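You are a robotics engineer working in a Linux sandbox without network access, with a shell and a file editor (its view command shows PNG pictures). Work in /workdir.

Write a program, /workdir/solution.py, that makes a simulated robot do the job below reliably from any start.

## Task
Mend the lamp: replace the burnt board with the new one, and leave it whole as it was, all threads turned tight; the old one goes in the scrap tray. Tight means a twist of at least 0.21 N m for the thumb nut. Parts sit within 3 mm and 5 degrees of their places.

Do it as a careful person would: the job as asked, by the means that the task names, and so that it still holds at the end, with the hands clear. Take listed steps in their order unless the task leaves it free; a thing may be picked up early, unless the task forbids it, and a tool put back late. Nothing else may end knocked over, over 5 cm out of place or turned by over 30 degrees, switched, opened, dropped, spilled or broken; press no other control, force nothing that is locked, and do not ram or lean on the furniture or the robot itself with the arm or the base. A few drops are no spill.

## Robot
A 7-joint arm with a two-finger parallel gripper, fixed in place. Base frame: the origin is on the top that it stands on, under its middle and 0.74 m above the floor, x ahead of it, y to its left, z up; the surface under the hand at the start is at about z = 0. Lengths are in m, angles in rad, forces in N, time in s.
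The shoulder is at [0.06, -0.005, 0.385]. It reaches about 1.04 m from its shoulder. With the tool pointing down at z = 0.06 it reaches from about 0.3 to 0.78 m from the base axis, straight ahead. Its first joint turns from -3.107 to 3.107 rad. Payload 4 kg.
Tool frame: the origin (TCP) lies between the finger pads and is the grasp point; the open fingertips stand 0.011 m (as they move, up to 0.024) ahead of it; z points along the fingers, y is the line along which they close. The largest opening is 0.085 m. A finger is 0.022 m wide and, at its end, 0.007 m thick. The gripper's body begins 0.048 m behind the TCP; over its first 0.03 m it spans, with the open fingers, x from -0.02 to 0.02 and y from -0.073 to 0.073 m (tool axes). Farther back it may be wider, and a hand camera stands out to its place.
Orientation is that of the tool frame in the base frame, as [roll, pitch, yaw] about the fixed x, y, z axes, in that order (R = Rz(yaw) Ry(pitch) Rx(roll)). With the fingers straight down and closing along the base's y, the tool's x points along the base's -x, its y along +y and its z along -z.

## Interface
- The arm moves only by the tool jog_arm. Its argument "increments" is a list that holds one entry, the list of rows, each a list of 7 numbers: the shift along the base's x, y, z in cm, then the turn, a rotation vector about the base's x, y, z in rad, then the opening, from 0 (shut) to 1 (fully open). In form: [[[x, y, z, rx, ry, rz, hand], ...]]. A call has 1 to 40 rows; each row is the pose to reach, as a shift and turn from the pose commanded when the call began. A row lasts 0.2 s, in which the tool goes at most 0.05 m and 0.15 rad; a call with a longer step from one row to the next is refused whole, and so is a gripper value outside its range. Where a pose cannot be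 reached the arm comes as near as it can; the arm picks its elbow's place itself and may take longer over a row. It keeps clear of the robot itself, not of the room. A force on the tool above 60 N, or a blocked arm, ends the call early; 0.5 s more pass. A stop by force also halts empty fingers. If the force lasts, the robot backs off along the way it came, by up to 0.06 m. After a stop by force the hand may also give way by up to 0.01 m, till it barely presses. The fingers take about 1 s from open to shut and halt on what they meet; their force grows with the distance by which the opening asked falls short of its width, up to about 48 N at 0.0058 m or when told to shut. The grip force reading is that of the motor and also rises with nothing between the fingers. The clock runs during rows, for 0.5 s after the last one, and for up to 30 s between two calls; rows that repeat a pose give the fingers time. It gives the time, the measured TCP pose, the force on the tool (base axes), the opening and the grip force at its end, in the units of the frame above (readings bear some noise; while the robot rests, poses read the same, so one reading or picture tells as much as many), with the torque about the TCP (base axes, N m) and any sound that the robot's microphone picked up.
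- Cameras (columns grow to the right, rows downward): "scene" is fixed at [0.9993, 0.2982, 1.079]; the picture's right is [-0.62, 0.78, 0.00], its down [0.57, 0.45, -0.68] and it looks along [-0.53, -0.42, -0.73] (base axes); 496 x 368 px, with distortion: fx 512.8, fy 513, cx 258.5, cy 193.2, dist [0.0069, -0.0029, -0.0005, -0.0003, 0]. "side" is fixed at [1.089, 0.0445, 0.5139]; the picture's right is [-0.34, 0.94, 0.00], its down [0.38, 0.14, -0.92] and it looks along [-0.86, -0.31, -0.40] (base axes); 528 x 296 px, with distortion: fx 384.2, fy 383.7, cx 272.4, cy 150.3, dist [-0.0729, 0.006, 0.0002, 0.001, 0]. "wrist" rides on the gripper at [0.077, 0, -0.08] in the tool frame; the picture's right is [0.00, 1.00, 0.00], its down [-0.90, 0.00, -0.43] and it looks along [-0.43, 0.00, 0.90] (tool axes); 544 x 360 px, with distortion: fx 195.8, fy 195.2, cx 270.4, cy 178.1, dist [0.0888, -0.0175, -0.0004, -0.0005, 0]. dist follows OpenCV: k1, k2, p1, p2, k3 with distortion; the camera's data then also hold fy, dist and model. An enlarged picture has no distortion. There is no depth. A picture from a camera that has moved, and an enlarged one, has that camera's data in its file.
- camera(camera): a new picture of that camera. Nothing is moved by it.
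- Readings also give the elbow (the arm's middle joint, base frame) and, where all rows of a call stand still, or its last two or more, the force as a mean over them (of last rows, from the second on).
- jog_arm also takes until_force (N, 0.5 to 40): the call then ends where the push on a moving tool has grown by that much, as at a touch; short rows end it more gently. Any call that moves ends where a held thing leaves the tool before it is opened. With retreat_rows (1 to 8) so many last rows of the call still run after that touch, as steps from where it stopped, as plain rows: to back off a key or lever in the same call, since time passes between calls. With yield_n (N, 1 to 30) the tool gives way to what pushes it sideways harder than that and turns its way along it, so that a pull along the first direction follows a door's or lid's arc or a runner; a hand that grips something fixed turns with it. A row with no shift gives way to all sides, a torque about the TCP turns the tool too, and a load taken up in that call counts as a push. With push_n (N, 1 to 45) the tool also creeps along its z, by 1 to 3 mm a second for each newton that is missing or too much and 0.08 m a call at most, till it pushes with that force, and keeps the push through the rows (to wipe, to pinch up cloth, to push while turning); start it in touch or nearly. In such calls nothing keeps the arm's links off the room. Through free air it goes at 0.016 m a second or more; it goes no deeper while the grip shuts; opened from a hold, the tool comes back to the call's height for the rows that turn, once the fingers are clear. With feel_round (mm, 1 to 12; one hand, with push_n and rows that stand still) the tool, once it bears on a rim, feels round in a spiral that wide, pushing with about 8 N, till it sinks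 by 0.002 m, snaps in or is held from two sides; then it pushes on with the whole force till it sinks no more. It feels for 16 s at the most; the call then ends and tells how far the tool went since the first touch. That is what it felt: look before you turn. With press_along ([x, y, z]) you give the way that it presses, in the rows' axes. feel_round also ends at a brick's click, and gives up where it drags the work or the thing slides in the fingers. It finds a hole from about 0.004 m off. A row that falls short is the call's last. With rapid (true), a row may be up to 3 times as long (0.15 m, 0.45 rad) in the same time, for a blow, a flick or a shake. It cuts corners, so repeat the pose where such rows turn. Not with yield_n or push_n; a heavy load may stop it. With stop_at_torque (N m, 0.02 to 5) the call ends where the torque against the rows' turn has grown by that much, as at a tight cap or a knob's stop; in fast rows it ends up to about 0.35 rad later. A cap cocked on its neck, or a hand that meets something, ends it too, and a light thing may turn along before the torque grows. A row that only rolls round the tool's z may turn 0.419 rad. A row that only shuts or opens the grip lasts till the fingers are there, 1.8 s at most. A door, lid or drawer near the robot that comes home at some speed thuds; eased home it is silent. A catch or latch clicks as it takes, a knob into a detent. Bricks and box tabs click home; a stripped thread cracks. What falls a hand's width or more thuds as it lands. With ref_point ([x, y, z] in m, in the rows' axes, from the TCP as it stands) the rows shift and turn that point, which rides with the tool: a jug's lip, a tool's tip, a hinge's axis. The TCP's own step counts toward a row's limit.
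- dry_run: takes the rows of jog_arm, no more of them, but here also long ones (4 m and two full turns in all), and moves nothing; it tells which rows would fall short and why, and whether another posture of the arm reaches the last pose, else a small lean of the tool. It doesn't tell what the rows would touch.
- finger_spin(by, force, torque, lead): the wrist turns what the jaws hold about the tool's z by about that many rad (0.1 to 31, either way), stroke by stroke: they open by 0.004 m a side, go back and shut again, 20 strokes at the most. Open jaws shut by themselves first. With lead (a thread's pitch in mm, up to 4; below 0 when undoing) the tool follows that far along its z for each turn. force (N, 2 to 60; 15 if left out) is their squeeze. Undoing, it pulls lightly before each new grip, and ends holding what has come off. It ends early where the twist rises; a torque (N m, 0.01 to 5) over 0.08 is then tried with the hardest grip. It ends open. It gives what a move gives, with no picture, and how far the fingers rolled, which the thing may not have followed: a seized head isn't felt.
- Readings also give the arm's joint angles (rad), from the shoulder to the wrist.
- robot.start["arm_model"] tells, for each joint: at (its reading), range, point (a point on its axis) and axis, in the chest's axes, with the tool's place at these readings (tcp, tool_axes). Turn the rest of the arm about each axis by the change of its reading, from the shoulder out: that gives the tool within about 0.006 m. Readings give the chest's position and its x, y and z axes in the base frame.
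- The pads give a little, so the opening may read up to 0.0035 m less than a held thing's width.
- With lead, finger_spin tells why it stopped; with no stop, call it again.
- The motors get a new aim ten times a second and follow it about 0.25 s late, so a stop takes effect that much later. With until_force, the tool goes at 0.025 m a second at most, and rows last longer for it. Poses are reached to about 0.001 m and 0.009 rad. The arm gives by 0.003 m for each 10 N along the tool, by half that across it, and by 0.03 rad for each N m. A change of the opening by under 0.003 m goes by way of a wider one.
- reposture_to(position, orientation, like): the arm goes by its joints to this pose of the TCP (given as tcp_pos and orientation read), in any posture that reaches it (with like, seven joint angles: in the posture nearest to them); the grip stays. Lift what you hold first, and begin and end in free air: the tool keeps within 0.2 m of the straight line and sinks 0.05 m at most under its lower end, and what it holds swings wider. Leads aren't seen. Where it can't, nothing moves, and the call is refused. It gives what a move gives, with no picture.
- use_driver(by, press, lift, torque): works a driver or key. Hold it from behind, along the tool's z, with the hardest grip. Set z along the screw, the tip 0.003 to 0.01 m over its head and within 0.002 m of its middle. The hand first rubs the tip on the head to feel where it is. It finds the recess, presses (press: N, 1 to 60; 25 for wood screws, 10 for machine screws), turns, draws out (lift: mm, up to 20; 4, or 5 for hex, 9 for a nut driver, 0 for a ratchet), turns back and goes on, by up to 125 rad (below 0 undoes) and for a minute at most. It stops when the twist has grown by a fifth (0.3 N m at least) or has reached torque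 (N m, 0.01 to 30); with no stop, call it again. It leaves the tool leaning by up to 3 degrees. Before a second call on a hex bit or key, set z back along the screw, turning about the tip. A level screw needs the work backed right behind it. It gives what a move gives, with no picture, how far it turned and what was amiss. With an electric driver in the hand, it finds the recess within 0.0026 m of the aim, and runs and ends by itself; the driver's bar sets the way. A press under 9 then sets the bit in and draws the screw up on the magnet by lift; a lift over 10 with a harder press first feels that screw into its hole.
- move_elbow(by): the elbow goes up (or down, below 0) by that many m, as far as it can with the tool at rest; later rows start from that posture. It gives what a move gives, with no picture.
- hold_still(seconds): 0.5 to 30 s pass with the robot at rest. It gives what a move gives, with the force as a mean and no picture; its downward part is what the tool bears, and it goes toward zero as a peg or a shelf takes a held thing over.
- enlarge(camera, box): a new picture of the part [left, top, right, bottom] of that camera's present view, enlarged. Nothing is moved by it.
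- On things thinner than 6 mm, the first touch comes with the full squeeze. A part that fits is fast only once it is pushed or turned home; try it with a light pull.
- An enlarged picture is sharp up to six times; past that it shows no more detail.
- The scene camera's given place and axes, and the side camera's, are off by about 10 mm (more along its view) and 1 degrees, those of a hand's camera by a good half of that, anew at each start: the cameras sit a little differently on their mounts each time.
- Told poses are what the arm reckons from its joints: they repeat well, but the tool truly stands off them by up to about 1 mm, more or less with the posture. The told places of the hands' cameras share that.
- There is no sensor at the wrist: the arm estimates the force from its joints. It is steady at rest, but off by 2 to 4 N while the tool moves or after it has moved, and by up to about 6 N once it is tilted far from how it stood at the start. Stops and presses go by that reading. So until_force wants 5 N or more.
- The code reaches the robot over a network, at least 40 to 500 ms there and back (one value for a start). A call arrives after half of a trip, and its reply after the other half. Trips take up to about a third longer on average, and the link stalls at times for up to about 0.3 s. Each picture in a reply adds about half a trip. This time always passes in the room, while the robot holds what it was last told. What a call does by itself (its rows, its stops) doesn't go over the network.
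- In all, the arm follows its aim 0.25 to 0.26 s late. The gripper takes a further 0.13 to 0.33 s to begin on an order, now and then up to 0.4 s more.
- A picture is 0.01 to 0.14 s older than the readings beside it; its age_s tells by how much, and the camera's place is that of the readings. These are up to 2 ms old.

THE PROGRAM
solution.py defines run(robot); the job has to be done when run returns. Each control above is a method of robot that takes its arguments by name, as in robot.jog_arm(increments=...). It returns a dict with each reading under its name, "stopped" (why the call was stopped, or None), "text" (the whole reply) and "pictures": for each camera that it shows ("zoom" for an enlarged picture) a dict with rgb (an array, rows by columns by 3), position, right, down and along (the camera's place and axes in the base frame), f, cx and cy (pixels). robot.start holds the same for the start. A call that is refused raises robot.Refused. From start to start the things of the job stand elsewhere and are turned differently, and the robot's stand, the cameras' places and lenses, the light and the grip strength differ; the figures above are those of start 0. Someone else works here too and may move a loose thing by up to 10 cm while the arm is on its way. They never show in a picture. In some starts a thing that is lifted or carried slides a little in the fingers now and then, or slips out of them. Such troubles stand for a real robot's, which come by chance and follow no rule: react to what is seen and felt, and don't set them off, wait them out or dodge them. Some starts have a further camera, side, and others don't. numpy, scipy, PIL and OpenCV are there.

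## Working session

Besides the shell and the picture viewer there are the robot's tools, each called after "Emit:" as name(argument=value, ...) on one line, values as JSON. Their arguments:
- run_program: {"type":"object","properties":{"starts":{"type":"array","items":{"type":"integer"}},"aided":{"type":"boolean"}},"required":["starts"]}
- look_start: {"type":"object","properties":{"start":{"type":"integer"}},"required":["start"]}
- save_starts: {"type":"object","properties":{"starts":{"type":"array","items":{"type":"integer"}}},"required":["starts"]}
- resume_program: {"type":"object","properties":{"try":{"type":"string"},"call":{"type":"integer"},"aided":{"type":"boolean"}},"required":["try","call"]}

Start 0 reads:
t: 0.0
tcp_pos: [0.4282, -0.1676, 0.3978]
orientation: [-3.142, 0.0, -3.142]
force: [0.0, 0.0, 0.0]
moment: [0.0, 0.0, 0.0]
gripper_width: 0.0852
grip_force: 0.1
joint angles: [0.052, 0.267, 0.632, 1.62, -0.162, 1.309, -2.536]
elbow: [0.1751, -0.0011, 0.7899]
chest position: [0.0002, -0.0001, 0.3849]
chest axes: [[1.0, 0.0004, 0.0], [-0.0004, 1.0, 0.0], [0.0, 0.0, 1.0]]
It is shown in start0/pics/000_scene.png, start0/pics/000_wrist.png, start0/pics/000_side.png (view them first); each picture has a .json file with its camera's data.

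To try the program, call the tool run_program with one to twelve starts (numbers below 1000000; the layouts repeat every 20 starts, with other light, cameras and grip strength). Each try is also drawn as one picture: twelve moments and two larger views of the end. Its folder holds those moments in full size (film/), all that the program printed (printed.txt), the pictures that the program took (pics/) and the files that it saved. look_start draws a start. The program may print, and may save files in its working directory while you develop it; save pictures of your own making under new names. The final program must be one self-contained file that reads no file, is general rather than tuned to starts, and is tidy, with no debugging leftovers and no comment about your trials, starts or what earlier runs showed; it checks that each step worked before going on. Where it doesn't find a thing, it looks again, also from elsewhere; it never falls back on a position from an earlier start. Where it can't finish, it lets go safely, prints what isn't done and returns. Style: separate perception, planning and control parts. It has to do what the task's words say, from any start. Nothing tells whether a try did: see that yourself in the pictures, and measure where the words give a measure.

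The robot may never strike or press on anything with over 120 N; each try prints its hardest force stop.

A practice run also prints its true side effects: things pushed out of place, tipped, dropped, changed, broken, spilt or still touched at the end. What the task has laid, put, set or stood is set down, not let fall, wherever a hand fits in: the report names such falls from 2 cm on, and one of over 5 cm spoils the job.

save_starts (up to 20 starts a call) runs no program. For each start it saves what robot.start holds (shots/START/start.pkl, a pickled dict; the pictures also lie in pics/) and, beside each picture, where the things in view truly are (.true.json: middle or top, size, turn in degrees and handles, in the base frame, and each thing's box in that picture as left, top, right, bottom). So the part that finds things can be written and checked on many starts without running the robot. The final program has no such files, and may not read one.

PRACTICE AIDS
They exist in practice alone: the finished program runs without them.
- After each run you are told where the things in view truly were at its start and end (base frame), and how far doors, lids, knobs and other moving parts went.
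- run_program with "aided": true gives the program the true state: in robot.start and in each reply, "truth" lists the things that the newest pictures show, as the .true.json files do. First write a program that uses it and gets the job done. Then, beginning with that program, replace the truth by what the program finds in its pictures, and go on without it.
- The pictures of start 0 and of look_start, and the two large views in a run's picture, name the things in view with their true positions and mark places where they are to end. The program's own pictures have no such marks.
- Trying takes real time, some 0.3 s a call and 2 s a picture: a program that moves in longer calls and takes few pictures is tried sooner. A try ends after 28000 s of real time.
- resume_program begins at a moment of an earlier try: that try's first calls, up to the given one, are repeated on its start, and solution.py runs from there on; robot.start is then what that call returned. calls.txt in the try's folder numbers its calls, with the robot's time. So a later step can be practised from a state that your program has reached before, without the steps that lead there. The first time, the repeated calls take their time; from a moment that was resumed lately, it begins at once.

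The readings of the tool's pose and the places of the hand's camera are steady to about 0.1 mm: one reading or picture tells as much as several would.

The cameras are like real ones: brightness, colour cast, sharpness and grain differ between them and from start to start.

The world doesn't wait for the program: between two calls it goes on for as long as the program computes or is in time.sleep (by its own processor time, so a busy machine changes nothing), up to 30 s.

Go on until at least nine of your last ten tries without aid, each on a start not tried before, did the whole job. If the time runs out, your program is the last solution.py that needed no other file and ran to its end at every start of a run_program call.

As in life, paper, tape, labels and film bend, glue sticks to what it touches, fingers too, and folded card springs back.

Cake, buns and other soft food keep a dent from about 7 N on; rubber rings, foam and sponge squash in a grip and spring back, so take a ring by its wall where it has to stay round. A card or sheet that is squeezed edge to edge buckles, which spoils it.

```bash
cd /workdir; ls -laR . | head -50; cat start0/pics/*.json; nproc; free -g; python3 -V
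```

```text
.:
total 16
drwxr-xr-x  4 agent agent 4096 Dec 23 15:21 .
drwxr-xr-x 22 root  root  4096 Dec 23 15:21 ..
drwxr-xr-x  2 agent agent 4096 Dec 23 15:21 pics
drwxr-xr-x  3 agent agent 4096 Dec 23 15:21 start0

./pics:
total 8
drwxr-xr-x 2 agent agent 4096 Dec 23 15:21 .
drwxr-xr-x 4 agent agent 4096 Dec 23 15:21 ..

./start0:
total 12
drwxr-xr-x 3 agent agent 4096 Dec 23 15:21 .
drwxr-xr-x 4 agent agent 4096 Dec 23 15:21 ..
drwxr-xr-x 2 agent agent 4096 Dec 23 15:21 pics

./start0/pics:
total 756
drwxr-xr-x 2 agent agent   4096 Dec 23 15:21 .
drwxr-xr-x 3 agent agent   4096 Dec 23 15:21 ..
-rw-r--r-- 1 agent agent    276 Jan  1  1970 000_scene.json
-rw-r--r-- 1 agent agent 276950 Jan  1  1970 000_scene.png
-rw-r--r-- 1 agent agent    270 Jan  1  1970 000_side.json
-rw-r--r-- 1 agent agent 239015 Jan  1  1970 000_side.png
-rw-r--r-- 1 agent agent    274 Jan  1  1970 000_wrist.json
-rw-r--r-- 1 agent agent 232859 Jan  1  1970 000_wrist.png
{"position": [0.9993, 0.2982, 1.079], "right": [-0.6204, 0.7843, 0.0], "down": [0.5745, 0.4544, -0.6807], "along": [-0.5339, -0.4223, -0.7325], "f": 512.8, "cx": 258.5, "cy": 193.2, "fy": 513.0, "dist": [0.0069, -0.0029, -0.0005, -0.0003, 0], "model": "radial", "age_s": 0.09}{"position": [1.089, 0.0445, 0.5139], "right": [-0.3404, 0.9403, 0.0], "down": [0.378, 0.1368, -0.9156], "along": [-0.861, -0.3116, -0.402], "f": 384.2, "cx": 272.4, "cy": 150.3, "fy": 383.7, "dist": [-0.0729, 0.006, 0.0002, 0.001, 0], "model": "radial", "age_s": 0.102}{"position": [0.3517, -0.1674, 0.4762], "right": [-0.0006, 1.0, -0.0003], "down": [0.9021, 0.0007, 0.4315], "along": [0.4315, 0.0, -0.9021], "f": 195.8, "cx": 270.4, "cy": 178.1, "fy": 195.2, "dist": [0.0888, -0.0175, -0.0004, -0.0005, 0], "model": "radial", "age_s": 0.026}2
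               total        used        free      shared  buff/cache   available
Mem:               3           0           3           0           0           3
Swap:              0           0           0
Python 3.13.15
```

View /workdir/start0/pics/000_scene.png

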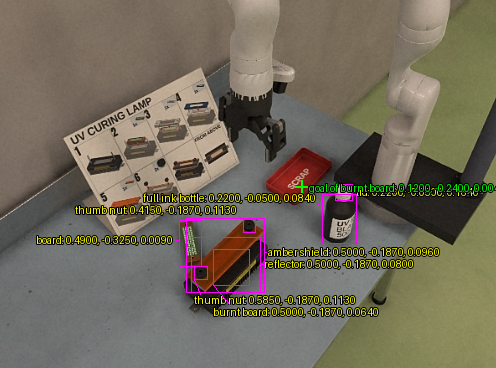

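View /workdir/start0/pics/000_wrist.png

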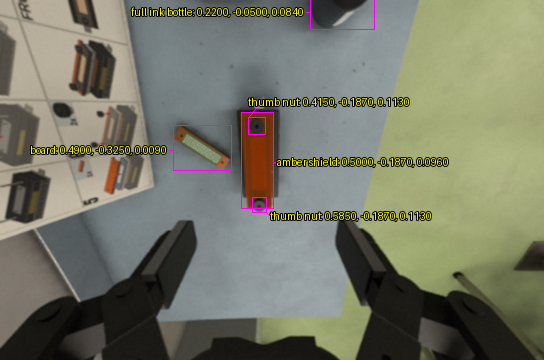

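View /workdir/start0/pics/000_side.png

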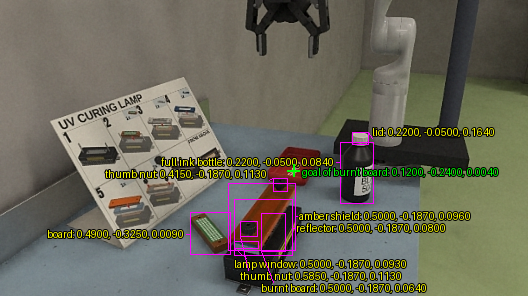

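Emit:
save_starts(starts=[0,1,2,3,4,5,6,7,8,9,10,11,12,13,14,15,16,17,18,19])

```text
shots/0: start.pkl, pics/000_scene.true.json, pics/000_wrist.true.json, pics/000_side.true.json
shots/1: start.pkl, pics/000_scene.true.json, pics/000_wrist.true.json, pics/000_side.true.json
shots/2: start.pkl, pics/000_scene.true.json, pics/000_wrist.true.json, pics/000_side.true.json
shots/3: start.pkl, pics/000_scene.true.json, pics/000_wrist.true.json, pics/000_side.true.json
shots/4: start.pkl, pics/000_scene.true.json, pics/000_wrist.true.json, pics/000_side.true.json
shots/5: start.pkl, pics/000_scene.true.json, pics/000_wrist.true.json, pics/000_side.true.json
shots/6: start.pkl, pics/000_scene.true.json, pics/000_wrist.true.json, pics/000_side.true.json
shots/7: start.pkl, pics/000_scene.true.json, pics/000_wrist.true.json, pics/000_side.true.json
shots/8: start.pkl, pics/000_scene.true.json, pics/000_wrist.true.json, pics/000_side.true.json
shots/9: start.pkl, pics/000_scene.true.json, pics/000_wrist.true.json, pics/000_side.true.json
shots/10: start.pkl, pics/000_scene.true.json, pics/000_wrist.true.json, pics/000_side.true.json
shots/11: start.pkl, pics/000_scene.true.json, pics/000_wrist.true.json, pics/000_side.true.json
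shots/12: start.pkl, pics/000_scene.true.json, pics/000_wrist.true.json, pics/000_side.true.json
shots/13: start.pkl, pics/000_scene.true.json, pics/000_wrist.true.json, pics/000_side.true.json
shots/14: start.pkl, pics/000_scene.true.json, pics/000_wrist.true.json, pics/000_side.true.json
shots/15: start.pkl, pics/000_scene.true.json, pics/000_wrist.true.json, pics/000_side.true.json
shots/16: start.pkl, pics/000_scene.true.json, pics/000_wrist.true.json, pics/000_side.true.json
shots/17: start.pkl, pics/000_scene.true.json, pics/000_wrist.true.json, pics/000_side.true.json
shots/18: start.pkl, pics/000_scene.true.json, pics/000_wrist.true.json, pics/000_side.true.json
shots/19: start.pkl, pics/000_scene.true.json, pics/000_wrist.true.json, pics/000_side.true.json
```

```bash
cd /workdir; ls -R shots/0; cat shots/0/pics/000_scene.true.json; echo; cat shots/0/pics/000_side.true.json; echo; python3 -c "
import pickle
d=pickle.load(open('shots/0/start.pkl','rb'))
for k,v in d.items():
    if k=='pictures':
        for c,p in v.items():
            print(c,{a:(b if a!='rgb' else b.shape) for a,b in p.items()})
    else: print(k,repr(v))
"; pip list 2>/dev/null
```

```text
shots/0:
pics
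start.pkl

shots/0/pics:
000_scene.json
000_scene.png
000_scene.true.json
000_side.json
000_side.png
000_side.true.json
000_wrist.json
000_wrist.png
000_wrist.true.json
{"time_s": 0.0, "things": [{"name": "board", "centre": [0.49, -0.325, 0.009], "size": [0.13, 0.036, 0.018], "yaw": 53.0, "tilt": 0, "foot_top_z": [0.0, 0.018], "box": [179, 220, 201, 266]}, {"name": "reflector", "centre": [0.5, -0.187, 0.08], "size": [0.196, 0.048, 0.014], "yaw": -180.0, "tilt": 0, "foot_top_z": [0.073, 0.087], "box": [191, 237, 260, 292]}, {"name": "lamp window", "centre": [0.5, -0.187, 0.093], "size": [0.196, 0.048, 0.012], "yaw": -180.0, "tilt": 0, "foot_top_z": [0.087, 0.099]}, {"name": "amber shield", "centre": [0.5, -0.187, 0.096], "size": [0.21, 0.058, 0.014], "yaw": -180.0, "tilt": 0, "foot_top_z": [0.089, 0.103], "box": [186, 218, 264, 292]}, {"name": "thumb nut", "centre": [0.585, -0.187, 0.113], "size": [0.028, 0.028, 0.02], "yaw": -180.0, "tilt": 0, "foot_top_z": [0.103, 0.123], "box": [194, 266, 207, 279]}, {"name": "thumb nut", "centre": [0.415, -0.187, 0.113], "size": [0.028, 0.028, 0.02], "yaw": -180.0, "tilt": 0, "foot_top_z": [0.103, 0.123], "box": [243, 219, 255, 232]}, {"name": "burnt board", "centre": [0.5, -0.187, 0.064], "size": [0.13, 0.036, 0.018], "yaw": -180.0, "tilt": 0, "foot_top_z": [0.055, 0.073], "box": [213, 249, 249, 285]}, {"name": "scrap", "top": [0.12, -0.24, 0.004], "size": [0.184, 0.104], "yaw": -180.0}, {"name": "lid", "centre": [0.22, -0.05, 0.164], "size": [0.038, 0.038, 0.016], "yaw": 173.0, "tilt": 0, "foot_top_z": [0.156, 0.172], "box": [335, 184, 352, 200]}, {"name": "full ink bottle", "centre": [0.22, -0.05, 0.084], "size": [0.074, 0.074, 0.168], "yaw": 173.0, "tilt": 0, "foot_top_z": [0.0, 0.168], "box": [322, 194, 356, 243]}]}
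{"time_s": 0.0, "things": [{"name": "board", "centre": [0.49, -0.325, 0.009], "size": [0.13, 0.036, 0.018], "yaw": 53.0, "tilt": 0, "foot_top_z": [0.0, 0.018], "box": [190, 212, 230, 254]}, {"name": "reflector", "centre": [0.5, -0.187, 0.08], "size": [0.196, 0.048, 0.014], "yaw": -180.0, "tilt": 0, "foot_top_z": [0.073, 0.087], "box": [234, 199, 292, 255]}, {"name": "lamp window", "centre": [0.5, -0.187, 0.093], "size": [0.196, 0.048, 0.012], "yaw": -180.0, "tilt": 0, "foot_top_z": [0.087, 0.099], "box": [234, 241, 258, 248]}, {"name": "amber shield", "centre": [0.5, -0.187, 0.096], "size": [0.21, 0.058, 0.014], "yaw": -180.0, "tilt": 0, "foot_top_z": [0.089, 0.103], "box": [228, 183, 295, 250]}, {"name": "thumb nut", "centre": [0.585, -0.187, 0.113], "size": [0.028, 0.028, 0.02], "yaw": -180.0, "tilt": 0, "foot_top_z": [0.103, 0.123], "box": [240, 221, 257, 236]}, {"name": "thumb nut", "centre": [0.415, -0.187, 0.113], "size": [0.028, 0.028, 0.02], "yaw": -180.0, "tilt": 0, "foot_top_z": [0.103, 0.123], "box": [273, 178, 287, 191]}, {"name": "burnt board", "centre": [0.5, -0.187, 0.064], "size": [0.13, 0.036, 0.018], "yaw": -180.0, "tilt": 0, "foot_top_z": [0.055, 0.073], "box": [261, 213, 285, 251]}, {"name": "scrap", "top": [0.12, -0.24, 0.004], "size": [0.184, 0.104], "yaw": -180.0}, {"name": "lid", "centre": [0.22, -0.05, 0.164], "size": [0.038, 0.038, 0.016], "yaw": 173.0, "tilt": 0, "foot_top_z": [0.156, 0.172], "box": [352, 132, 368, 144]}, {"name": "full ink bottle", "centre": [0.22, -0.05, 0.084], "size": [0.074, 0.074, 0.168], "yaw": 173.0, "tilt": 0, "foot_top_z": [0.0, 0.168], "box": [340, 142, 373, 203]}]}
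stopped None
text 't: 0.0\ntcp_pos: [0.4282, -0.1676, 0.3978]\norientation: [-3.142, 0.0, -3.142]\nforce: [0.0, 0.0, 0.0]\nmoment: [0.0, 0.0, 0.0]\ngripper_width: 0.0852\ngrip_force: 0.1\njoint angles: [0.052, 0.267, 0.632, 1.62, -0.162, 1.309, -2.536]\nelbow: [0.1751, -0.0011, 0.7899]\nchest position: [0.0002, -0.0001, 0.3849]\nchest axes: [[1.0, 0.0004, 0.0], [-0.0004, 1.0, 0.0], [0.0, 0.0, 1.0]]'
t 0.0
tcp_pos [0.4282, -0.1676, 0.3978]
orientation [-3.142, 0.0, -3.142]
force [0.0, 0.0, 0.0]
moment [0.0, 0.0, 0.0]
gripper_width 0.0852
grip_force 0.1
joint angles [0.052, 0.267, 0.632, 1.62, -0.162, 1.309, -2.536]
elbow [0.1751, -0.0011, 0.7899]
chest position [0.0002, -0.0001, 0.3849]
chest axes [[1.0, 0.0004, 0.0], [-0.0004, 1.0, 0.0], [0.0, 0.0, 1.0]]
scene {'position': array([0.9993, 0.2982, 1.079 ]), 'right': array([-0.6204,  0.7843,  0.    ]), 'down': array([ 0.5745,  0.4544, -0.6807]), 'along': array([-0.5339, -0.4223, -0.7325]), 'f': 512.8, 'cx': 258.5, 'cy': 193.2, 'fy': 513.0, 'dist': array([ 0.0069, -0.0029, -0.0005, -0.0003,  0.    ]), 'model': 'radial', 'age_s': 0.09, 'rgb': (368, 496, 3)}
wrist {'position': array([ 0.3517, -0.1674,  0.4762]), 'right': array([-6.e-04,  1.e+00, -3.e-04]), 'down': array([9.021e-01, 7.000e-04, 4.315e-01]), 'along': array([ 0.4315,  0.    , -0.9021]), 'f': 195.8, 'cx': 270.4, 'cy': 178.1, 'fy': 195.2, 'dist': array([ 0.0888, -0.0175, -0.0004, -0.0005,  0.    ]), 'model': 'radial', 'age_s': 0.026, 'rgb': (360, 544, 3)}
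side {'position': array([1.089 , 0.0445, 0.5139]), 'right': array([-0.3404,  0.9403,  0.    ]), 'down': array([ 0.378 ,  0.1368, -0.9156]), 'along': array([-0.861 , -0.3116, -0.402 ]), 'f': 384.2, 'cx': 272.4, 'cy': 150.3, 'fy': 383.7, 'dist': array([-0.0729,  0.006 ,  0.0002,  0.001 ,  0.    ]), 'model': 'radial', 'age_s': 0.102, 'rgb': (296, 528, 3)}
arm_model {'at': [0.05253, 0.26686, 0.63251, 1.61914, -0.16249, 1.3083, -2.53579], 'range': [[-3.05433, 3.05433], [-2.19911, 2.19911], [-3.05433, 3.05433], [0.03491, 2.53073], [-3.05433, 3.05433], [-2.04204, 2.04204], [-3.05433, 3.05433]], 'point': [[0.06, 0.0, -0.1283], [0.0603, -0.0054, 0.0], [0.116, -0.0088, 0.203], [0.1748, -0.0006, 0.4049], [0.3437, -0.1098, 0.3499], [0.4279, -0.1679, 0.3225], [0.4281, -0.1677, 0.155]], 'axis': [[0.0, 0.0, 1.0], [-0.0525, 0.9986, 0.0], [-0.2634, -0.0138, -0.9646], [0.5272, 0.8353, -0.1559], [-0.7942, 0.5496, 0.2591], [0.5691, 0.8223, 0.0003], [-0.0004, 0.0, 1.0]], 'slides': [False, False, False, False, False, False, False], 'tcp': [0.4281, -0.1677, 0.013], 'tool_axes': [[-1.0, -0.0005, -0.0004], [-0.0005, 1.0, 0.0], [0.0004, 0.0, -1.0]]}
```

```bash
cd /workdir; mkdir -p tmp; python3 -c "
import json,pickle,glob
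for s in range(20):
    d=pickle.load(open(f'shots/{s}/start.pkl','rb'))
    print('==',s,d['tcp_pos'],d['orientation'],d['joint angles'],list(d['pictures']),[p['rgb'].shape for p in d['pictures'].values()], [round(p['f']) for p in d['pictures'].values()], d['pictures']['scene']['position'])
    seen={}
    for f in glob.glob(f'shots/{s}/pics/*.true.json'):
        for t in json.load(open(f))['things']:
            seen[(t['name'],tuple(t.get('centre',t.get('top'))))]=t
    for k,t in sorted(seen.items()):
        print('   ',k[0],k[1],t['size'],t['yaw'])
"
python3 -c "
import cv2,numpy as np, scipy
print(cv2.__version__, np.__version__, scipy.__version__)
for c in ['scene','wrist']:
  for part in range(2):
    ims=[cv2.resize(cv2.imread(f'shots/{s}/pics/000_{c}.png'),(496,368)) for s in range(part*12,min(20,part*12+12))]
    while len(ims)%4: ims.append(ims[0]*0)
    cv2.imwrite(f'tmp/{c}{part}.png',np.vstack([np.hstack(ims[i:i+4]) for i in range(0,len(ims),4)]))
"
```

```text
== 0 [0.4282, -0.1676, 0.3978] [-3.142, 0.0, -3.142] [0.052, 0.267, 0.632, 1.62, -0.162, 1.309, -2.536] ['scene', 'wrist', 'side'] [(368, 496, 3), (360, 544, 3), (296, 528, 3)] [513, 196, 384] [0.9993 0.2982 1.079 ]
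    amber shield (0.5, -0.187, 0.096) [0.21, 0.058, 0.014] -180.0
    board (0.49, -0.325, 0.009) [0.13, 0.036, 0.018] 53.0
    burnt board (0.5, -0.187, 0.064) [0.13, 0.036, 0.018] -180.0
    full ink bottle (0.22, -0.05, 0.084) [0.074, 0.074, 0.168] 173.0
    lamp window (0.5, -0.187, 0.093) [0.196, 0.048, 0.012] -180.0
    lid (0.22, -0.05, 0.164) [0.038, 0.038, 0.016] 173.0
    reflector (0.5, -0.187, 0.08) [0.196, 0.048, 0.014] -180.0
    scrap (0.12, -0.24, 0.004) [0.184, 0.104] -180.0
    thumb nut (0.415, -0.187, 0.113) [0.028, 0.028, 0.02] -180.0
    thumb nut (0.585, -0.187, 0.113) [0.028, 0.028, 0.02] -180.0
== 1 [0.0746, 0.4537, 0.3041] [3.142, 0.0, 3.142] [1.428, 0.447, -0.157, 1.632, 0.077, 1.068, 1.536] ['scene', 'wrist', 'side'] [(368, 496, 3), (360, 544, 3), (296, 528, 3)] [382, 196, 384] [1.0748 0.8557 0.6366]
    amber shield (0.327, 0.38, 0.096) [0.21, 0.058, 0.014] 45.0
    board (0.217, 0.236, 0.009) [0.13, 0.036, 0.018] -29.0
    burnt board (0.327, 0.38, 0.064) [0.13, 0.036, 0.018] 45.0
    lamp window (0.327, 0.38, 0.093) [0.196, 0.048, 0.012] 45.0
    leaflet (0.043, 0.562, 0.133) [0.42, 0.193, 0.265] 53.0
    reflector (0.327, 0.38, 0.08) [0.196, 0.048, 0.014] 45.0
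    scrap (0.558, 0.686, 0.004) [0.184, 0.104] 45.0
    thumb nut (0.267, 0.32, 0.113) [0.028, 0.028, 0.02] 45.0
    thumb nut (0.387, 0.44, 0.113) [0.028, 0.028, 0.02] 45.0
== 2 [0.1865, 0.4204, 0.3094] [3.141, 0.0, -3.142] [1.194, 0.407, -0.115, 1.676, 0.052, 1.063, 1.817] ['scene', 'wrist', 'side'] [(368, 496, 3), (360, 544, 3), (296, 528, 3)] [402, 196, 384] [ 0.9646 -0.2885  0.8196]
    amber shield (0.4, 0.137, 0.096) [0.21, 0.058, 0.014] 0.0
    board (0.165, 0.246, 0.009) [0.13, 0.036, 0.018] 61.0
    burnt board (0.4, 0.137, 0.064) [0.13, 0.036, 0.018] 0.0
    leaflet (0.357, 0.481, 0.133) [0.42, 0.193, 0.265] 1.0
    reflector (0.4, 0.137, 0.08) [0.196, 0.048, 0.014] 0.0
    scrap (0.78, 0.19, 0.004) [0.184, 0.104] 0.0
    thumb nut (0.315, 0.137, 0.113) [0.028, 0.028, 0.02] 0.0
    thumb nut (0.485, 0.137, 0.113) [0.028, 0.028, 0.02] 0.0
== 3 [0.4938, -0.0028, 0.3362] [3.14, 0.0, -3.141] [-0.646, 0.548, -0.991, 1.623, 0.478, 1.234, 2.7] ['scene', 'wrist', 'side'] [(368, 496, 3), (360, 544, 3), (296, 528, 3)] [474, 196, 316] [ 1.2058 -0.0155  1.166 ]
    amber shield (0.35, 0.187, 0.096) [0.21, 0.058, 0.014] 0.0
    board (-0.003, 0.257, 0.009) [0.13, 0.036, 0.018] 147.0
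    burnt board (0.35, 0.187, 0.064) [0.13, 0.036, 0.018] 0.0
    full ink bottle (0.63, 0.05, 0.084) [0.074, 0.074, 0.168] -7.0
    lamp window (0.35, 0.187, 0.093) [0.196, 0.048, 0.012] 0.0
    lid (0.63, 0.05, 0.164) [0.038, 0.038, 0.016] -7.0
    reflector (0.35, 0.187, 0.08) [0.196, 0.048, 0.014] 0.0
    scrap (0.73, 0.24, 0.004) [0.184, 0.104] 0.0
    thumb nut (0.265, 0.187, 0.113) [0.028, 0.028, 0.02] 0.0
    thumb nut (0.435, 0.187, 0.113) [0.028, 0.028, 0.02] 0.0
== 4 [0.4461, -0.0022, 0.3753] [3.14, 0.002, 3.14] [2.173, -0.796, 1.419, 1.74, 0.784, 1.557, 2.311] ['scene', 'wrist', 'side'] [(368, 496, 3), (360, 544, 3), (296, 528, 3)] [384, 196, 384] [1.2562 0.0605 0.6819]
    amber shield (0.55, -0.187, 0.096) [0.21, 0.058, 0.014] -180.0
    board (0.911, -0.161, 0.009) [0.13, 0.036, 0.018] 86.0
    burnt board (0.55, -0.187, 0.064) [0.13, 0.036, 0.018] -180.0
    full ink bottle (0.27, -0.05, 0.084) [0.074, 0.074, 0.168] 173.0
    lamp window (0.55, -0.187, 0.093) [0.196, 0.048, 0.012] 180.0
    lid (0.27, -0.05, 0.164) [0.038, 0.038, 0.016] 173.0
    reflector (0.55, -0.187, 0.08) [0.196, 0.048, 0.014] -180.0
    scrap (0.17, -0.24, 0.004) [0.184, 0.104] 180.0
    thumb nut (0.465, -0.187, 0.113) [0.028, 0.028, 0.02] 180.0
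    thumb nut (0.635, -0.187, 0.113) [0.028, 0.028, 0.02] 180.0
== 5 [0.4484, 0.0998, 0.3821] [3.14, -0.002, 3.141] [-0.501, 0.452, -1.101, 1.623, 0.41, 1.325, 2.478] ['scene', 'wrist', 'side'] [(368, 496, 3), (360, 544, 3), (296, 528, 3)] [415, 196, 384] [0.6965 1.0028 0.7089]
    amber shield (0.521, 0.257, 0.096) [0.21, 0.058, 0.014] -135.0
    board (0.727, 0.512, 0.009) [0.13, 0.036, 0.018] 168.0
    burnt board (0.521, 0.257, 0.064) [0.13, 0.036, 0.018] -135.0
    full ink bottle (0.226, 0.156, 0.084) [0.074, 0.074, 0.168] -142.0
    lamp window (0.521, 0.257, 0.093) [0.196, 0.048, 0.012] -135.0
    leaflet (0.777, 0.126, 0.133) [0.42, 0.193, 0.265] -150.0
    lid (0.226, 0.156, 0.164) [0.038, 0.038, 0.016] -142.0
    reflector (0.521, 0.257, 0.08) [0.196, 0.048, 0.014] -135.0
    scrap (0.29, -0.05, 0.004) [0.184, 0.104] -135.0
    scrap tray (0.29, -0.05, 0.015) [0.19, 0.11, 0.03] -135.0
    thumb nut (0.461, 0.197, 0.113) [0.028, 0.028, 0.02] -135.0
    thumb nut (0.581, 0.317, 0.113) [0.028, 0.028, 0.02] -135.0
== 6 [0.4566, 0.2083, 0.3209] [-3.141, 0.0, -3.141] [0.091, 0.475, -0.581, 1.613, 0.281, 1.138, 2.403] ['scene', 'wrist', 'side'] [(368, 496, 3), (360, 544, 3), (296, 528, 3)] [403, 196, 384] [ 1.1377 -0.2629  0.6985]
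    amber shield (0.4, 0.137, 0.096) [0.21, 0.058, 0.014] 0.0
    board (0.303, 0.328, 0.009) [0.13, 0.036, 0.018] -166.0
    burnt board (0.4, 0.137, 0.064) [0.13, 0.036, 0.018] 0.0
    full ink bottle (0.68, 0.0, 0.084) [0.074, 0.074, 0.168] -7.0
    lamp window (0.4, 0.137, 0.093) [0.196, 0.048, 0.012] 0.0
    leaflet (0.435, 0.506, 0.133) [0.42, 0.193, 0.265] -1.0
    lid (0.68, 0.0, 0.164) [0.038, 0.038, 0.016] -7.0
    reflector (0.4, 0.137, 0.08) [0.196, 0.048, 0.014] 0.0
    scrap (0.78, 0.19, 0.004) [0.184, 0.104] 0.0
    thumb nut (0.315, 0.137, 0.113) [0.028, 0.028, 0.02] 0.0
    thumb nut (0.485, 0.137, 0.113) [0.028, 0.028, 0.02] 0.0
== 7 [0.1803, -0.423, 0.3891] [3.141, 0.0, -3.142] [-1.251, 0.33, 0.065, 1.511, -0.021, 1.3, -1.822] ['scene', 'wrist', 'side'] [(368, 496, 3), (360, 544, 3), (296, 528, 3)] [360, 196, 329] [1.018  0.069  0.9493]
    amber shield (0.5, -0.187, 0.096) [0.21, 0.058, 0.014] -180.0
    board (0.861, -0.33, 0.009) [0.13, 0.036, 0.018] -156.0
    burnt board (0.5, -0.187, 0.064) [0.13, 0.036, 0.018] -180.0
    lamp window (0.5, -0.187, 0.093) [0.196, 0.048, 0.012] -180.0
    leaflet (0.421, -0.533, 0.133) [0.42, 0.193, 0.265] 170.0
    lid (0.22, -0.05, 0.164) [0.038, 0.038, 0.016] 173.0
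    reflector (0.5, -0.187, 0.08) [0.196, 0.048, 0.014] -180.0
    scrap (0.12, -0.24, 0.004) [0.184, 0.104] -180.0
    scrap tray (0.12, -0.24, 0.015) [0.19, 0.11, 0.03] -180.0
    thumb nut (0.415, -0.187, 0.113) [0.028, 0.028, 0.02] -180.0
    thumb nut (0.585, -0.187, 0.113) [0.028, 0.028, 0.02] -180.0
== 8 [0.4521, 0.1232, 0.3726] [3.14, 0.002, 3.142] [-0.332, 0.412, -0.904, 1.621, 0.335, 1.271, 2.51] ['scene', 'wrist', 'side'] [(368, 496, 3), (360, 544, 3), (296, 528, 3)] [444, 196, 384] [1.1926 0.235  0.9209]
    amber shield (0.469, 0.238, 0.096) [0.21, 0.058, 0.014] 45.0
    board (0.395, -0.038, 0.009) [0.13, 0.036, 0.018] -40.0
    burnt board (0.469, 0.238, 0.064) [0.13, 0.036, 0.018] 45.0
    lid (0.764, 0.34, 0.164) [0.038, 0.038, 0.016] 38.0
    reflector (0.469, 0.238, 0.08) [0.196, 0.048, 0.014] 45.0
    scrap (0.7, 0.545, 0.004) [0.184, 0.104] 45.0
    thumb nut (0.409, 0.178, 0.113) [0.028, 0.028, 0.02] 45.0
    thumb nut (0.529, 0.299, 0.113) [0.028, 0.028, 0.02] 45.0
== 9 [0.5297, -0.1213, 0.3724] [-3.141, 0.002, -3.14] [0.269, 0.538, 0.874, 1.412, -0.412, 1.379, -2.529] ['scene', 'wrist', 'side'] [(368, 496, 3), (360, 544, 3), (296, 528, 3)] [434, 196, 384] [1.0275 0.2214 0.757 ]
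    amber shield (0.55, -0.187, 0.096) [0.21, 0.058, 0.014] -180.0
    board (0.762, -0.117, 0.009) [0.13, 0.036, 0.018] -162.0
    burnt board (0.55, -0.187, 0.064) [0.13, 0.036, 0.018] -180.0
    full ink bottle (0.27, -0.05, 0.084) [0.074, 0.074, 0.168] 173.0
    lid (0.27, -0.05, 0.164) [0.038, 0.038, 0.016] 173.0
    reflector (0.55, -0.187, 0.08) [0.196, 0.048, 0.014] -180.0
    scrap (0.17, -0.24, 0.004) [0.184, 0.104] -180.0
    thumb nut (0.465, -0.187, 0.113) [0.028, 0.028, 0.02] -180.0
    thumb nut (0.635, -0.187, 0.113) [0.028, 0.028, 0.02] -180.0
== 10 [0.511, 0.1856, 0.3365] [3.141, 0.0, 3.142] [-0.035, 0.581, -0.71, 1.44, 0.386, 1.264, 2.431] ['scene', 'wrist', 'side'] [(368, 496, 3), (360, 544, 3), (296, 528, 3)] [513, 196, 345] [-0.4109 -0.4274  0.8247]
    amber shield (0.5, -0.163, 0.096) [0.21, 0.058, 0.014] 0.0
    board (0.281, -0.095, 0.009) [0.13, 0.036, 0.018] -151.0
    burnt board (0.5, -0.163, 0.064) [0.13, 0.036, 0.018] 0.0
    lamp window (0.5, -0.163, 0.093) [0.196, 0.048, 0.012] 0.0
    leaflet (0.404, 0.121, 0.133) [0.42, 0.193, 0.265] -7.0
    reflector (0.5, -0.163, 0.08) [0.196, 0.048, 0.014] 0.0
    scrap (0.88, -0.11, 0.004) [0.184, 0.104] 0.0
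    thumb nut (0.415, -0.163, 0.113) [0.028, 0.028, 0.02] 0.0
    thumb nut (0.585, -0.163, 0.113) [0.028, 0.028, 0.02] 0.0
== 11 [0.2559, 0.3815, 0.401] [-3.141, 0.0, 3.138] [1.033, 0.302, -0.082, 1.515, 0.026, 1.325, 2.021] ['scene', 'wrist', 'side'] [(368, 496, 3), (360, 544, 3), (296, 528, 3)] [486, 196, 340] [ 1.2339 -0.2257  1.1941]
    amber shield (0.45, 0.187, 0.096) [0.21, 0.058, 0.014] 0.0
    board (0.034, 0.296, 0.009) [0.13, 0.036, 0.018] -166.0
    burnt board (0.45, 0.187, 0.064) [0.13, 0.036, 0.018] 0.0
    lamp window (0.45, 0.187, 0.093) [0.196, 0.048, 0.012] 0.0
    leaflet (0.415, 0.496, 0.133) [0.42, 0.193, 0.265] 6.0
    reflector (0.45, 0.187, 0.08) [0.196, 0.048, 0.014] 0.0
    scrap (0.83, 0.24, 0.004) [0.184, 0.104] 0.0
    thumb nut (0.365, 0.187, 0.113) [0.028, 0.028, 0.02] 0.0
    thumb nut (0.535, 0.187, 0.113) [0.028, 0.028, 0.02] 0.0
== 12 [0.2357, -0.4509, 0.3422] [-3.142, 0.0, 3.142] [-1.166, 0.466, 0.056, 1.459, -0.026, 1.218, -1.916] ['scene', 'wrist', 'side'] [(368, 496, 3), (360, 544, 3), (296, 528, 3)] [391, 196, 384] [-0.1189 -0.318   0.7638]
    amber shield (0.5, -0.163, 0.096) [0.21, 0.058, 0.014] 0.0
    board (0.27, -0.226, 0.009) [0.13, 0.036, 0.018] 176.0
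    burnt board (0.5, -0.163, 0.064) [0.13, 0.036, 0.018] 0.0
    lamp window (0.5, -0.163, 0.093) [0.196, 0.048, 0.012] 0.0
    reflector (0.5, -0.163, 0.08) [0.196, 0.048, 0.014] 0.0
    scrap (0.88, -0.11, 0.004) [0.184, 0.104] 0.0
    thumb nut (0.415, -0.163, 0.113) [0.028, 0.028, 0.02] 0.0
    thumb nut (0.585, -0.163, 0.113) [0.028, 0.028, 0.02] 0.0
== 13 [0.2056, -0.4112, 0.3966] [3.141, 0.0, -3.14] [-1.197, 0.318, 0.051, 1.504, -0.016, 1.319, -1.892] ['scene', 'wrist', 'side'] [(368, 496, 3), (360, 544, 3), (296, 528, 3)] [365, 196, 384] [1.131  0.2369 0.8026]
    amber shield (0.55, -0.187, 0.096) [0.21, 0.058, 0.014] -180.0
    board (0.935, -0.201, 0.009) [0.13, 0.036, 0.018] 124.0
    burnt board (0.55, -0.187, 0.064) [0.13, 0.036, 0.018] -180.0
    lamp window (0.55, -0.187, 0.093) [0.196, 0.048, 0.012] -180.0
    leaflet (0.437, -0.495, 0.133) [0.42, 0.193, 0.265] 177.0
    lid (0.27, -0.05, 0.164) [0.038, 0.038, 0.016] 173.0
    reflector (0.55, -0.187, 0.08) [0.196, 0.048, 0.014] -180.0
    scrap (0.17, -0.24, 0.004) [0.184, 0.104] -180.0
    scrap tray (0.17, -0.24, 0.015) [0.19, 0.11, 0.03] -180.0
    thumb nut (0.465, -0.187, 0.113) [0.028, 0.028, 0.02] -180.0
    thumb nut (0.635, -0.187, 0.113) [0.028, 0.028, 0.02] -180.0
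== 14 [0.5271, 0.2609, 0.3393] [-3.142, 0.0, 3.142] [0.23, 0.644, -0.517, 1.25, 0.311, 1.326, 2.407] ['scene', 'wrist', 'side'] [(368, 496, 3), (360, 544, 3), (296, 528, 3)] [431, 196, 384] [ 0.3417 -0.2937  0.8187]
    amber shield (0.469, 0.238, 0.096) [0.21, 0.058, 0.014] 45.0
    board (0.276, 0.114, 0.009) [0.13, 0.036, 0.018] 156.0
    burnt board (0.469, 0.238, 0.064) [0.13, 0.036, 0.018] 45.0
    full ink bottle (0.764, 0.34, 0.084) [0.074, 0.074, 0.168] 38.0
    lamp window (0.469, 0.238, 0.093) [0.196, 0.048, 0.012] 45.0
    leaflet (0.26, 0.455, 0.133) [0.42, 0.193, 0.265] 45.0
    lid (0.764, 0.34, 0.164) [0.038, 0.038, 0.016] 38.0
    reflector (0.469, 0.238, 0.08) [0.196, 0.048, 0.014] 45.0
    scrap (0.7, 0.545, 0.004) [0.184, 0.104] 45.0
    thumb nut (0.409, 0.178, 0.113) [0.028, 0.028, 0.02] 45.0
    thumb nut (0.529, 0.299, 0.113) [0.028, 0.028, 0.02] 45.0
== 15 [0.2757, 0.3678, 0.3405] [-3.142, 0.0, 3.141] [0.979, 0.344, -0.079, 1.658, 0.03, 1.141, 2.077] ['scene', 'wrist', 'side'] [(368, 496, 3), (360, 544, 3), (296, 528, 3)] [443, 196, 384] [1.1481 0.2409 0.961 ]
    amber shield (0.469, 0.238, 0.096) [0.21, 0.058, 0.014] 45.0
    board (0.296, -0.091, 0.009) [0.13, 0.036, 0.018] 103.0
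    burnt board (0.469, 0.238, 0.064) [0.13, 0.036, 0.018] 45.0
    lamp window (0.469, 0.238, 0.093) [0.196, 0.048, 0.012] 45.0
    leaflet (0.199, 0.454, 0.133) [0.42, 0.193, 0.265] 33.0
    reflector (0.469, 0.238, 0.08) [0.196, 0.048, 0.014] 45.0
    scrap (0.7, 0.545, 0.004) [0.184, 0.104] 45.0
    thumb nut (0.409, 0.178, 0.113) [0.028, 0.028, 0.02] 45.0
    thumb nut (0.529, 0.299, 0.113) [0.028, 0.028, 0.02] 45.0
== 16 [-0.0974, 0.4606, 0.3051] [3.14, 0.0, -3.14] [1.721, 0.527, -0.278, 1.513, 0.154, 1.122, 1.114] ['scene', 'wrist', 'side'] [(368, 496, 3), (360, 544, 3), (296, 528, 3)] [357, 196, 384] [0.768  0.8183 0.9134]
    amber shield (0.257, 0.451, 0.096) [0.21, 0.058, 0.014] 45.0
    board (0.029, 0.354, 0.009) [0.13, 0.036, 0.018] -68.0
    burnt board (0.257, 0.451, 0.064) [0.13, 0.036, 0.018] 45.0
    lamp window (0.257, 0.451, 0.093) [0.196, 0.048, 0.012] 45.0
    leaflet (0.033, 0.689, 0.133) [0.42, 0.193, 0.265] 55.0
    reflector (0.257, 0.451, 0.08) [0.196, 0.048, 0.014] 45.0
    scrap (0.488, 0.757, 0.004) [0.184, 0.104] 45.0
    thumb nut (0.196, 0.39, 0.113) [0.028, 0.028, 0.02] 45.0
    thumb nut (0.317, 0.511, 0.113) [0.028, 0.028, 0.02] 45.0
== 17 [0.4214, 0.1845, 0.3983] [-3.141, 0.0, 3.142] [-0.01, 0.312, -0.648, 1.581, 0.192, 1.314, 2.48] ['scene', 'wrist', 'side'] [(368, 496, 3), (360, 544, 3), (296, 528, 3)] [405, 196, 373] [ 0.3157 -0.2886  0.8565]
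    amber shield (0.539, 0.168, 0.096) [0.21, 0.058, 0.014] 45.0
    board (0.325, 0.074, 0.009) [0.13, 0.036, 0.018] -161.0
    burnt board (0.539, 0.168, 0.064) [0.13, 0.036, 0.018] 45.0
    lamp window (0.539, 0.168, 0.093) [0.196, 0.048, 0.012] 45.0
    leaflet (0.389, 0.476, 0.133) [0.42, 0.193, 0.265] 38.0
    reflector (0.539, 0.168, 0.08) [0.196, 0.048, 0.014] 45.0
    scrap (0.771, 0.474, 0.004) [0.184, 0.104] 45.0
    thumb nut (0.479, 0.108, 0.113) [0.028, 0.028, 0.02] 45.0
    thumb nut (0.6, 0.228, 0.113) [0.028, 0.028, 0.02] 45.0
== 18 [0.4496, 0.1712, 0.3143] [-3.141, 0.0, -3.142] [-0.075, 0.463, -0.703, 1.696, 0.328, 1.103, 2.417] ['scene', 'wrist', 'side'] [(368, 496, 3), (360, 544, 3), (296, 528, 3)] [397, 196, 362] [0.9192 0.2518 0.9393]
    amber shield (0.45, -0.187, 0.096) [0.21, 0.058, 0.014] -180.0
    board (0.825, -0.164, 0.009) [0.13, 0.036, 0.018] 2.0
    burnt board (0.45, -0.187, 0.064) [0.13, 0.036, 0.018] -180.0
    full ink bottle (0.17, -0.05, 0.084) [0.074, 0.074, 0.168] 173.0
    lamp window (0.45, -0.187, 0.093) [0.196, 0.048, 0.012] -180.0
    lid (0.17, -0.05, 0.164) [0.038, 0.038, 0.016] 173.0
    reflector (0.45, -0.187, 0.08) [0.196, 0.048, 0.014] -180.0
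    scrap (0.07, -0.24, 0.004) [0.184, 0.104] -180.0
    thumb nut (0.365, -0.187, 0.113) [0.028, 0.028, 0.02] -180.0
    thumb nut (0.535, -0.187, 0.113) [0.028, 0.028, 0.02] -180.0
== 19 [0.475, -0.0073, 0.4012] [-3.14, 0.004, -3.138] [2.229, -0.777, 1.473, 1.592, 0.777, 1.623, 2.403] ['scene', 'wrist', 'side'] [(368, 496, 3), (360, 544, 3), (296, 528, 3)] [480, 196, 384] [ 0.3441 -0.7519  0.9678]
    amber shield (0.38, -0.115, 0.096) [0.21, 0.058, 0.014] -45.0
    board (0.135, 0.262, 0.009) [0.13, 0.036, 0.018] -95.0
    burnt board (0.38, -0.115, 0.064) [0.13, 0.036, 0.018] -45.0
    leaflet (0.526, 0.127, 0.133) [0.42, 0.193, 0.265] -56.0
    reflector (0.38, -0.115, 0.08) [0.196, 0.048, 0.014] -45.0
    scrap (0.686, -0.346, 0.004) [0.184, 0.104] -45.0
    thumb nut (0.32, -0.055, 0.113) [0.028, 0.028, 0.02] -45.0
    thumb nut (0.44, -0.175, 0.113) [0.028, 0.028, 0.02] -45.0
4.12.0 2.3.5 1.16.1
```

View /workdir/tmp/scene0.png

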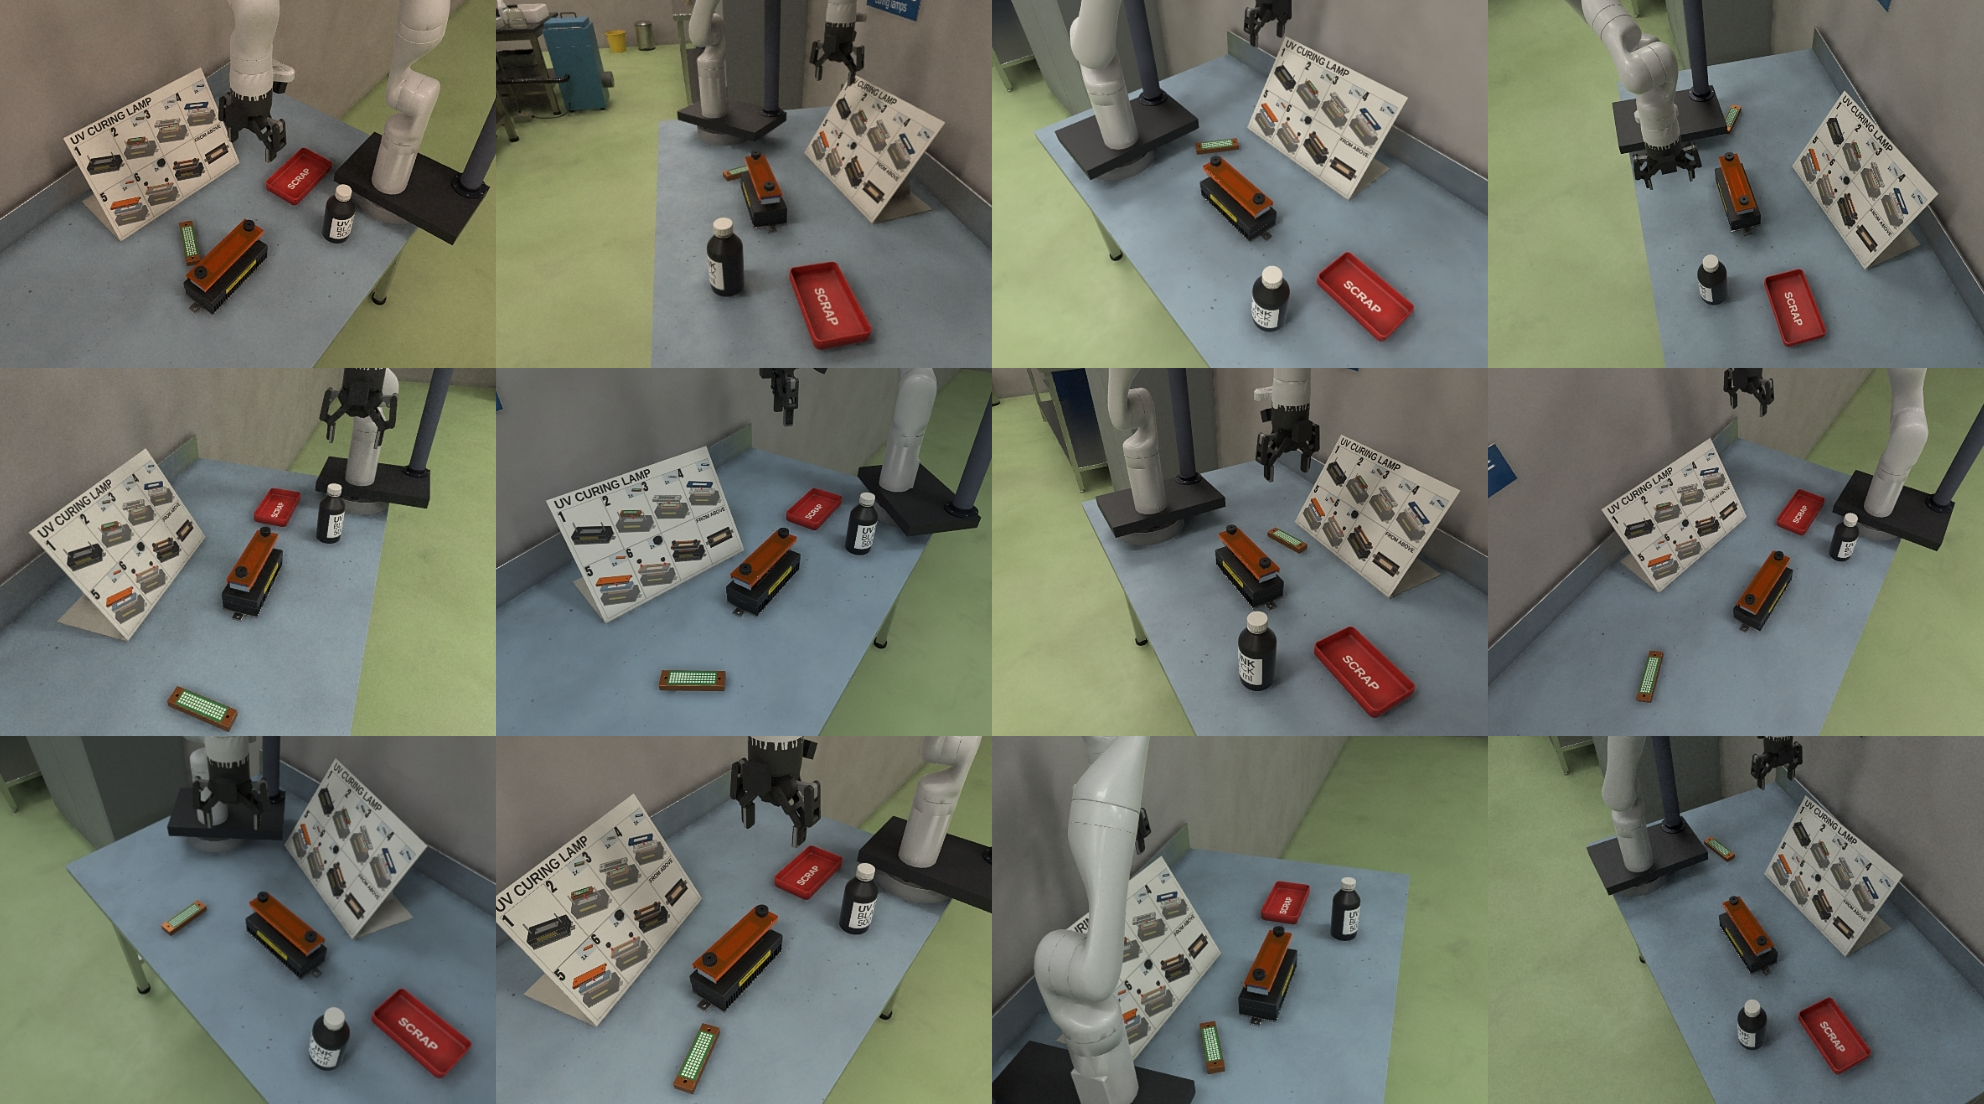

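View /workdir/tmp/scene1.png

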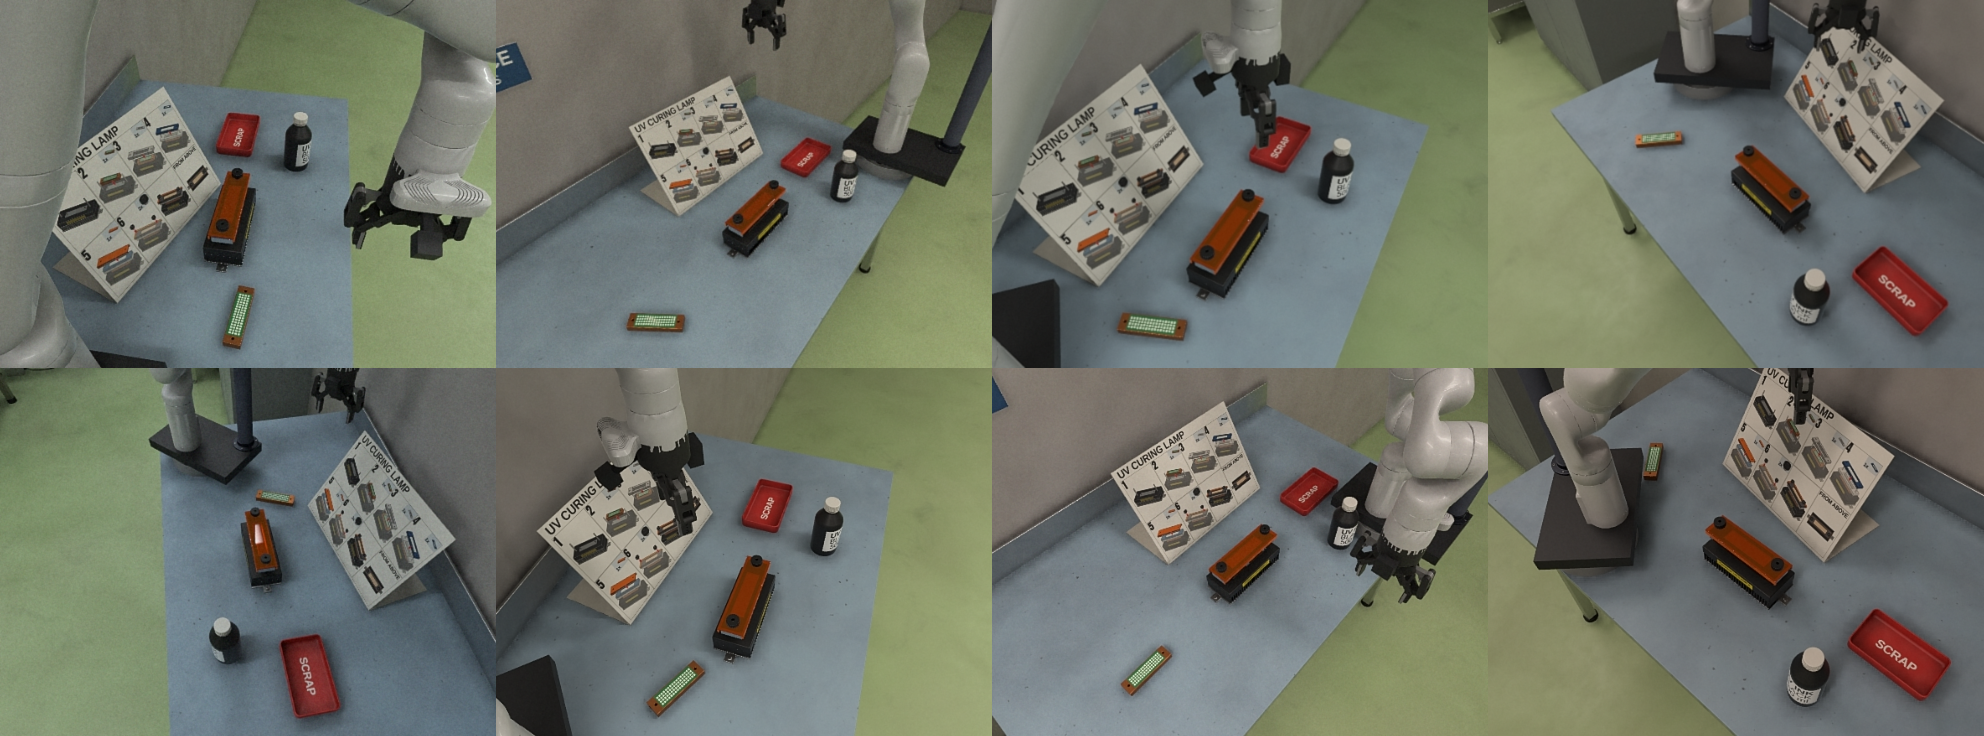

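```bash
cd /workdir; cat > solution.py <<'EOF'
import numpy as np, os, sys
from scipy.spatial.transform import Rotation as Rot

def run(robot):
    print(os.getcwd(), sys.path, sys.version)
    print([m for m in dir(robot) if not m.startswith('_')])
    st = robot.start
    print(st.get('truth'))
    r = robot.enlarge(camera='scene', box=[60, 60, 250, 240])
    print(r['text']); print({k:(v if k!='rgb' else v.shape) for k,v in r['pictures']['zoom'].items()})
    r = robot.enlarge(camera='scene', box=[170, 210, 290, 320])
    r = robot.enlarge(camera='side', box=[180, 170, 320, 296])
    print({k:(v if k!='rgb' else v.shape) for k,v in r['pictures']['zoom'].items()})
    r = robot.enlarge(camera='wrist', box=[160, 100, 300, 220])
    print({k:(v if k!='rgb' else v.shape) for k,v in r['pictures']['zoom'].items()})
    r = robot.jog_arm(increments=[[[i*1.0, -i*0.2, -i*2.0, 0,0,0,1] for i in range(1,10)]])
    print(r['text']); print(list(r), list(r['pictures']))
    r = robot.camera(camera='wrist')
    print(r['text']); print(list(r), list(r['pictures']))
    r = robot.enlarge(camera='wrist', box=[180, 40, 360, 300])
    print({k:(v if k!='rgb' else v.shape) for k,v in r['pictures']['zoom'].items()})
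    r = robot.dry_run(increments=[[[40, 0, 0, 0,0,0,1],[60, 0, 0, 0,0,0,1]]])
    print(r)
    r = robot.hold_still(seconds=0.5)
    print(r)
EOF
```

```text
(no output)
```

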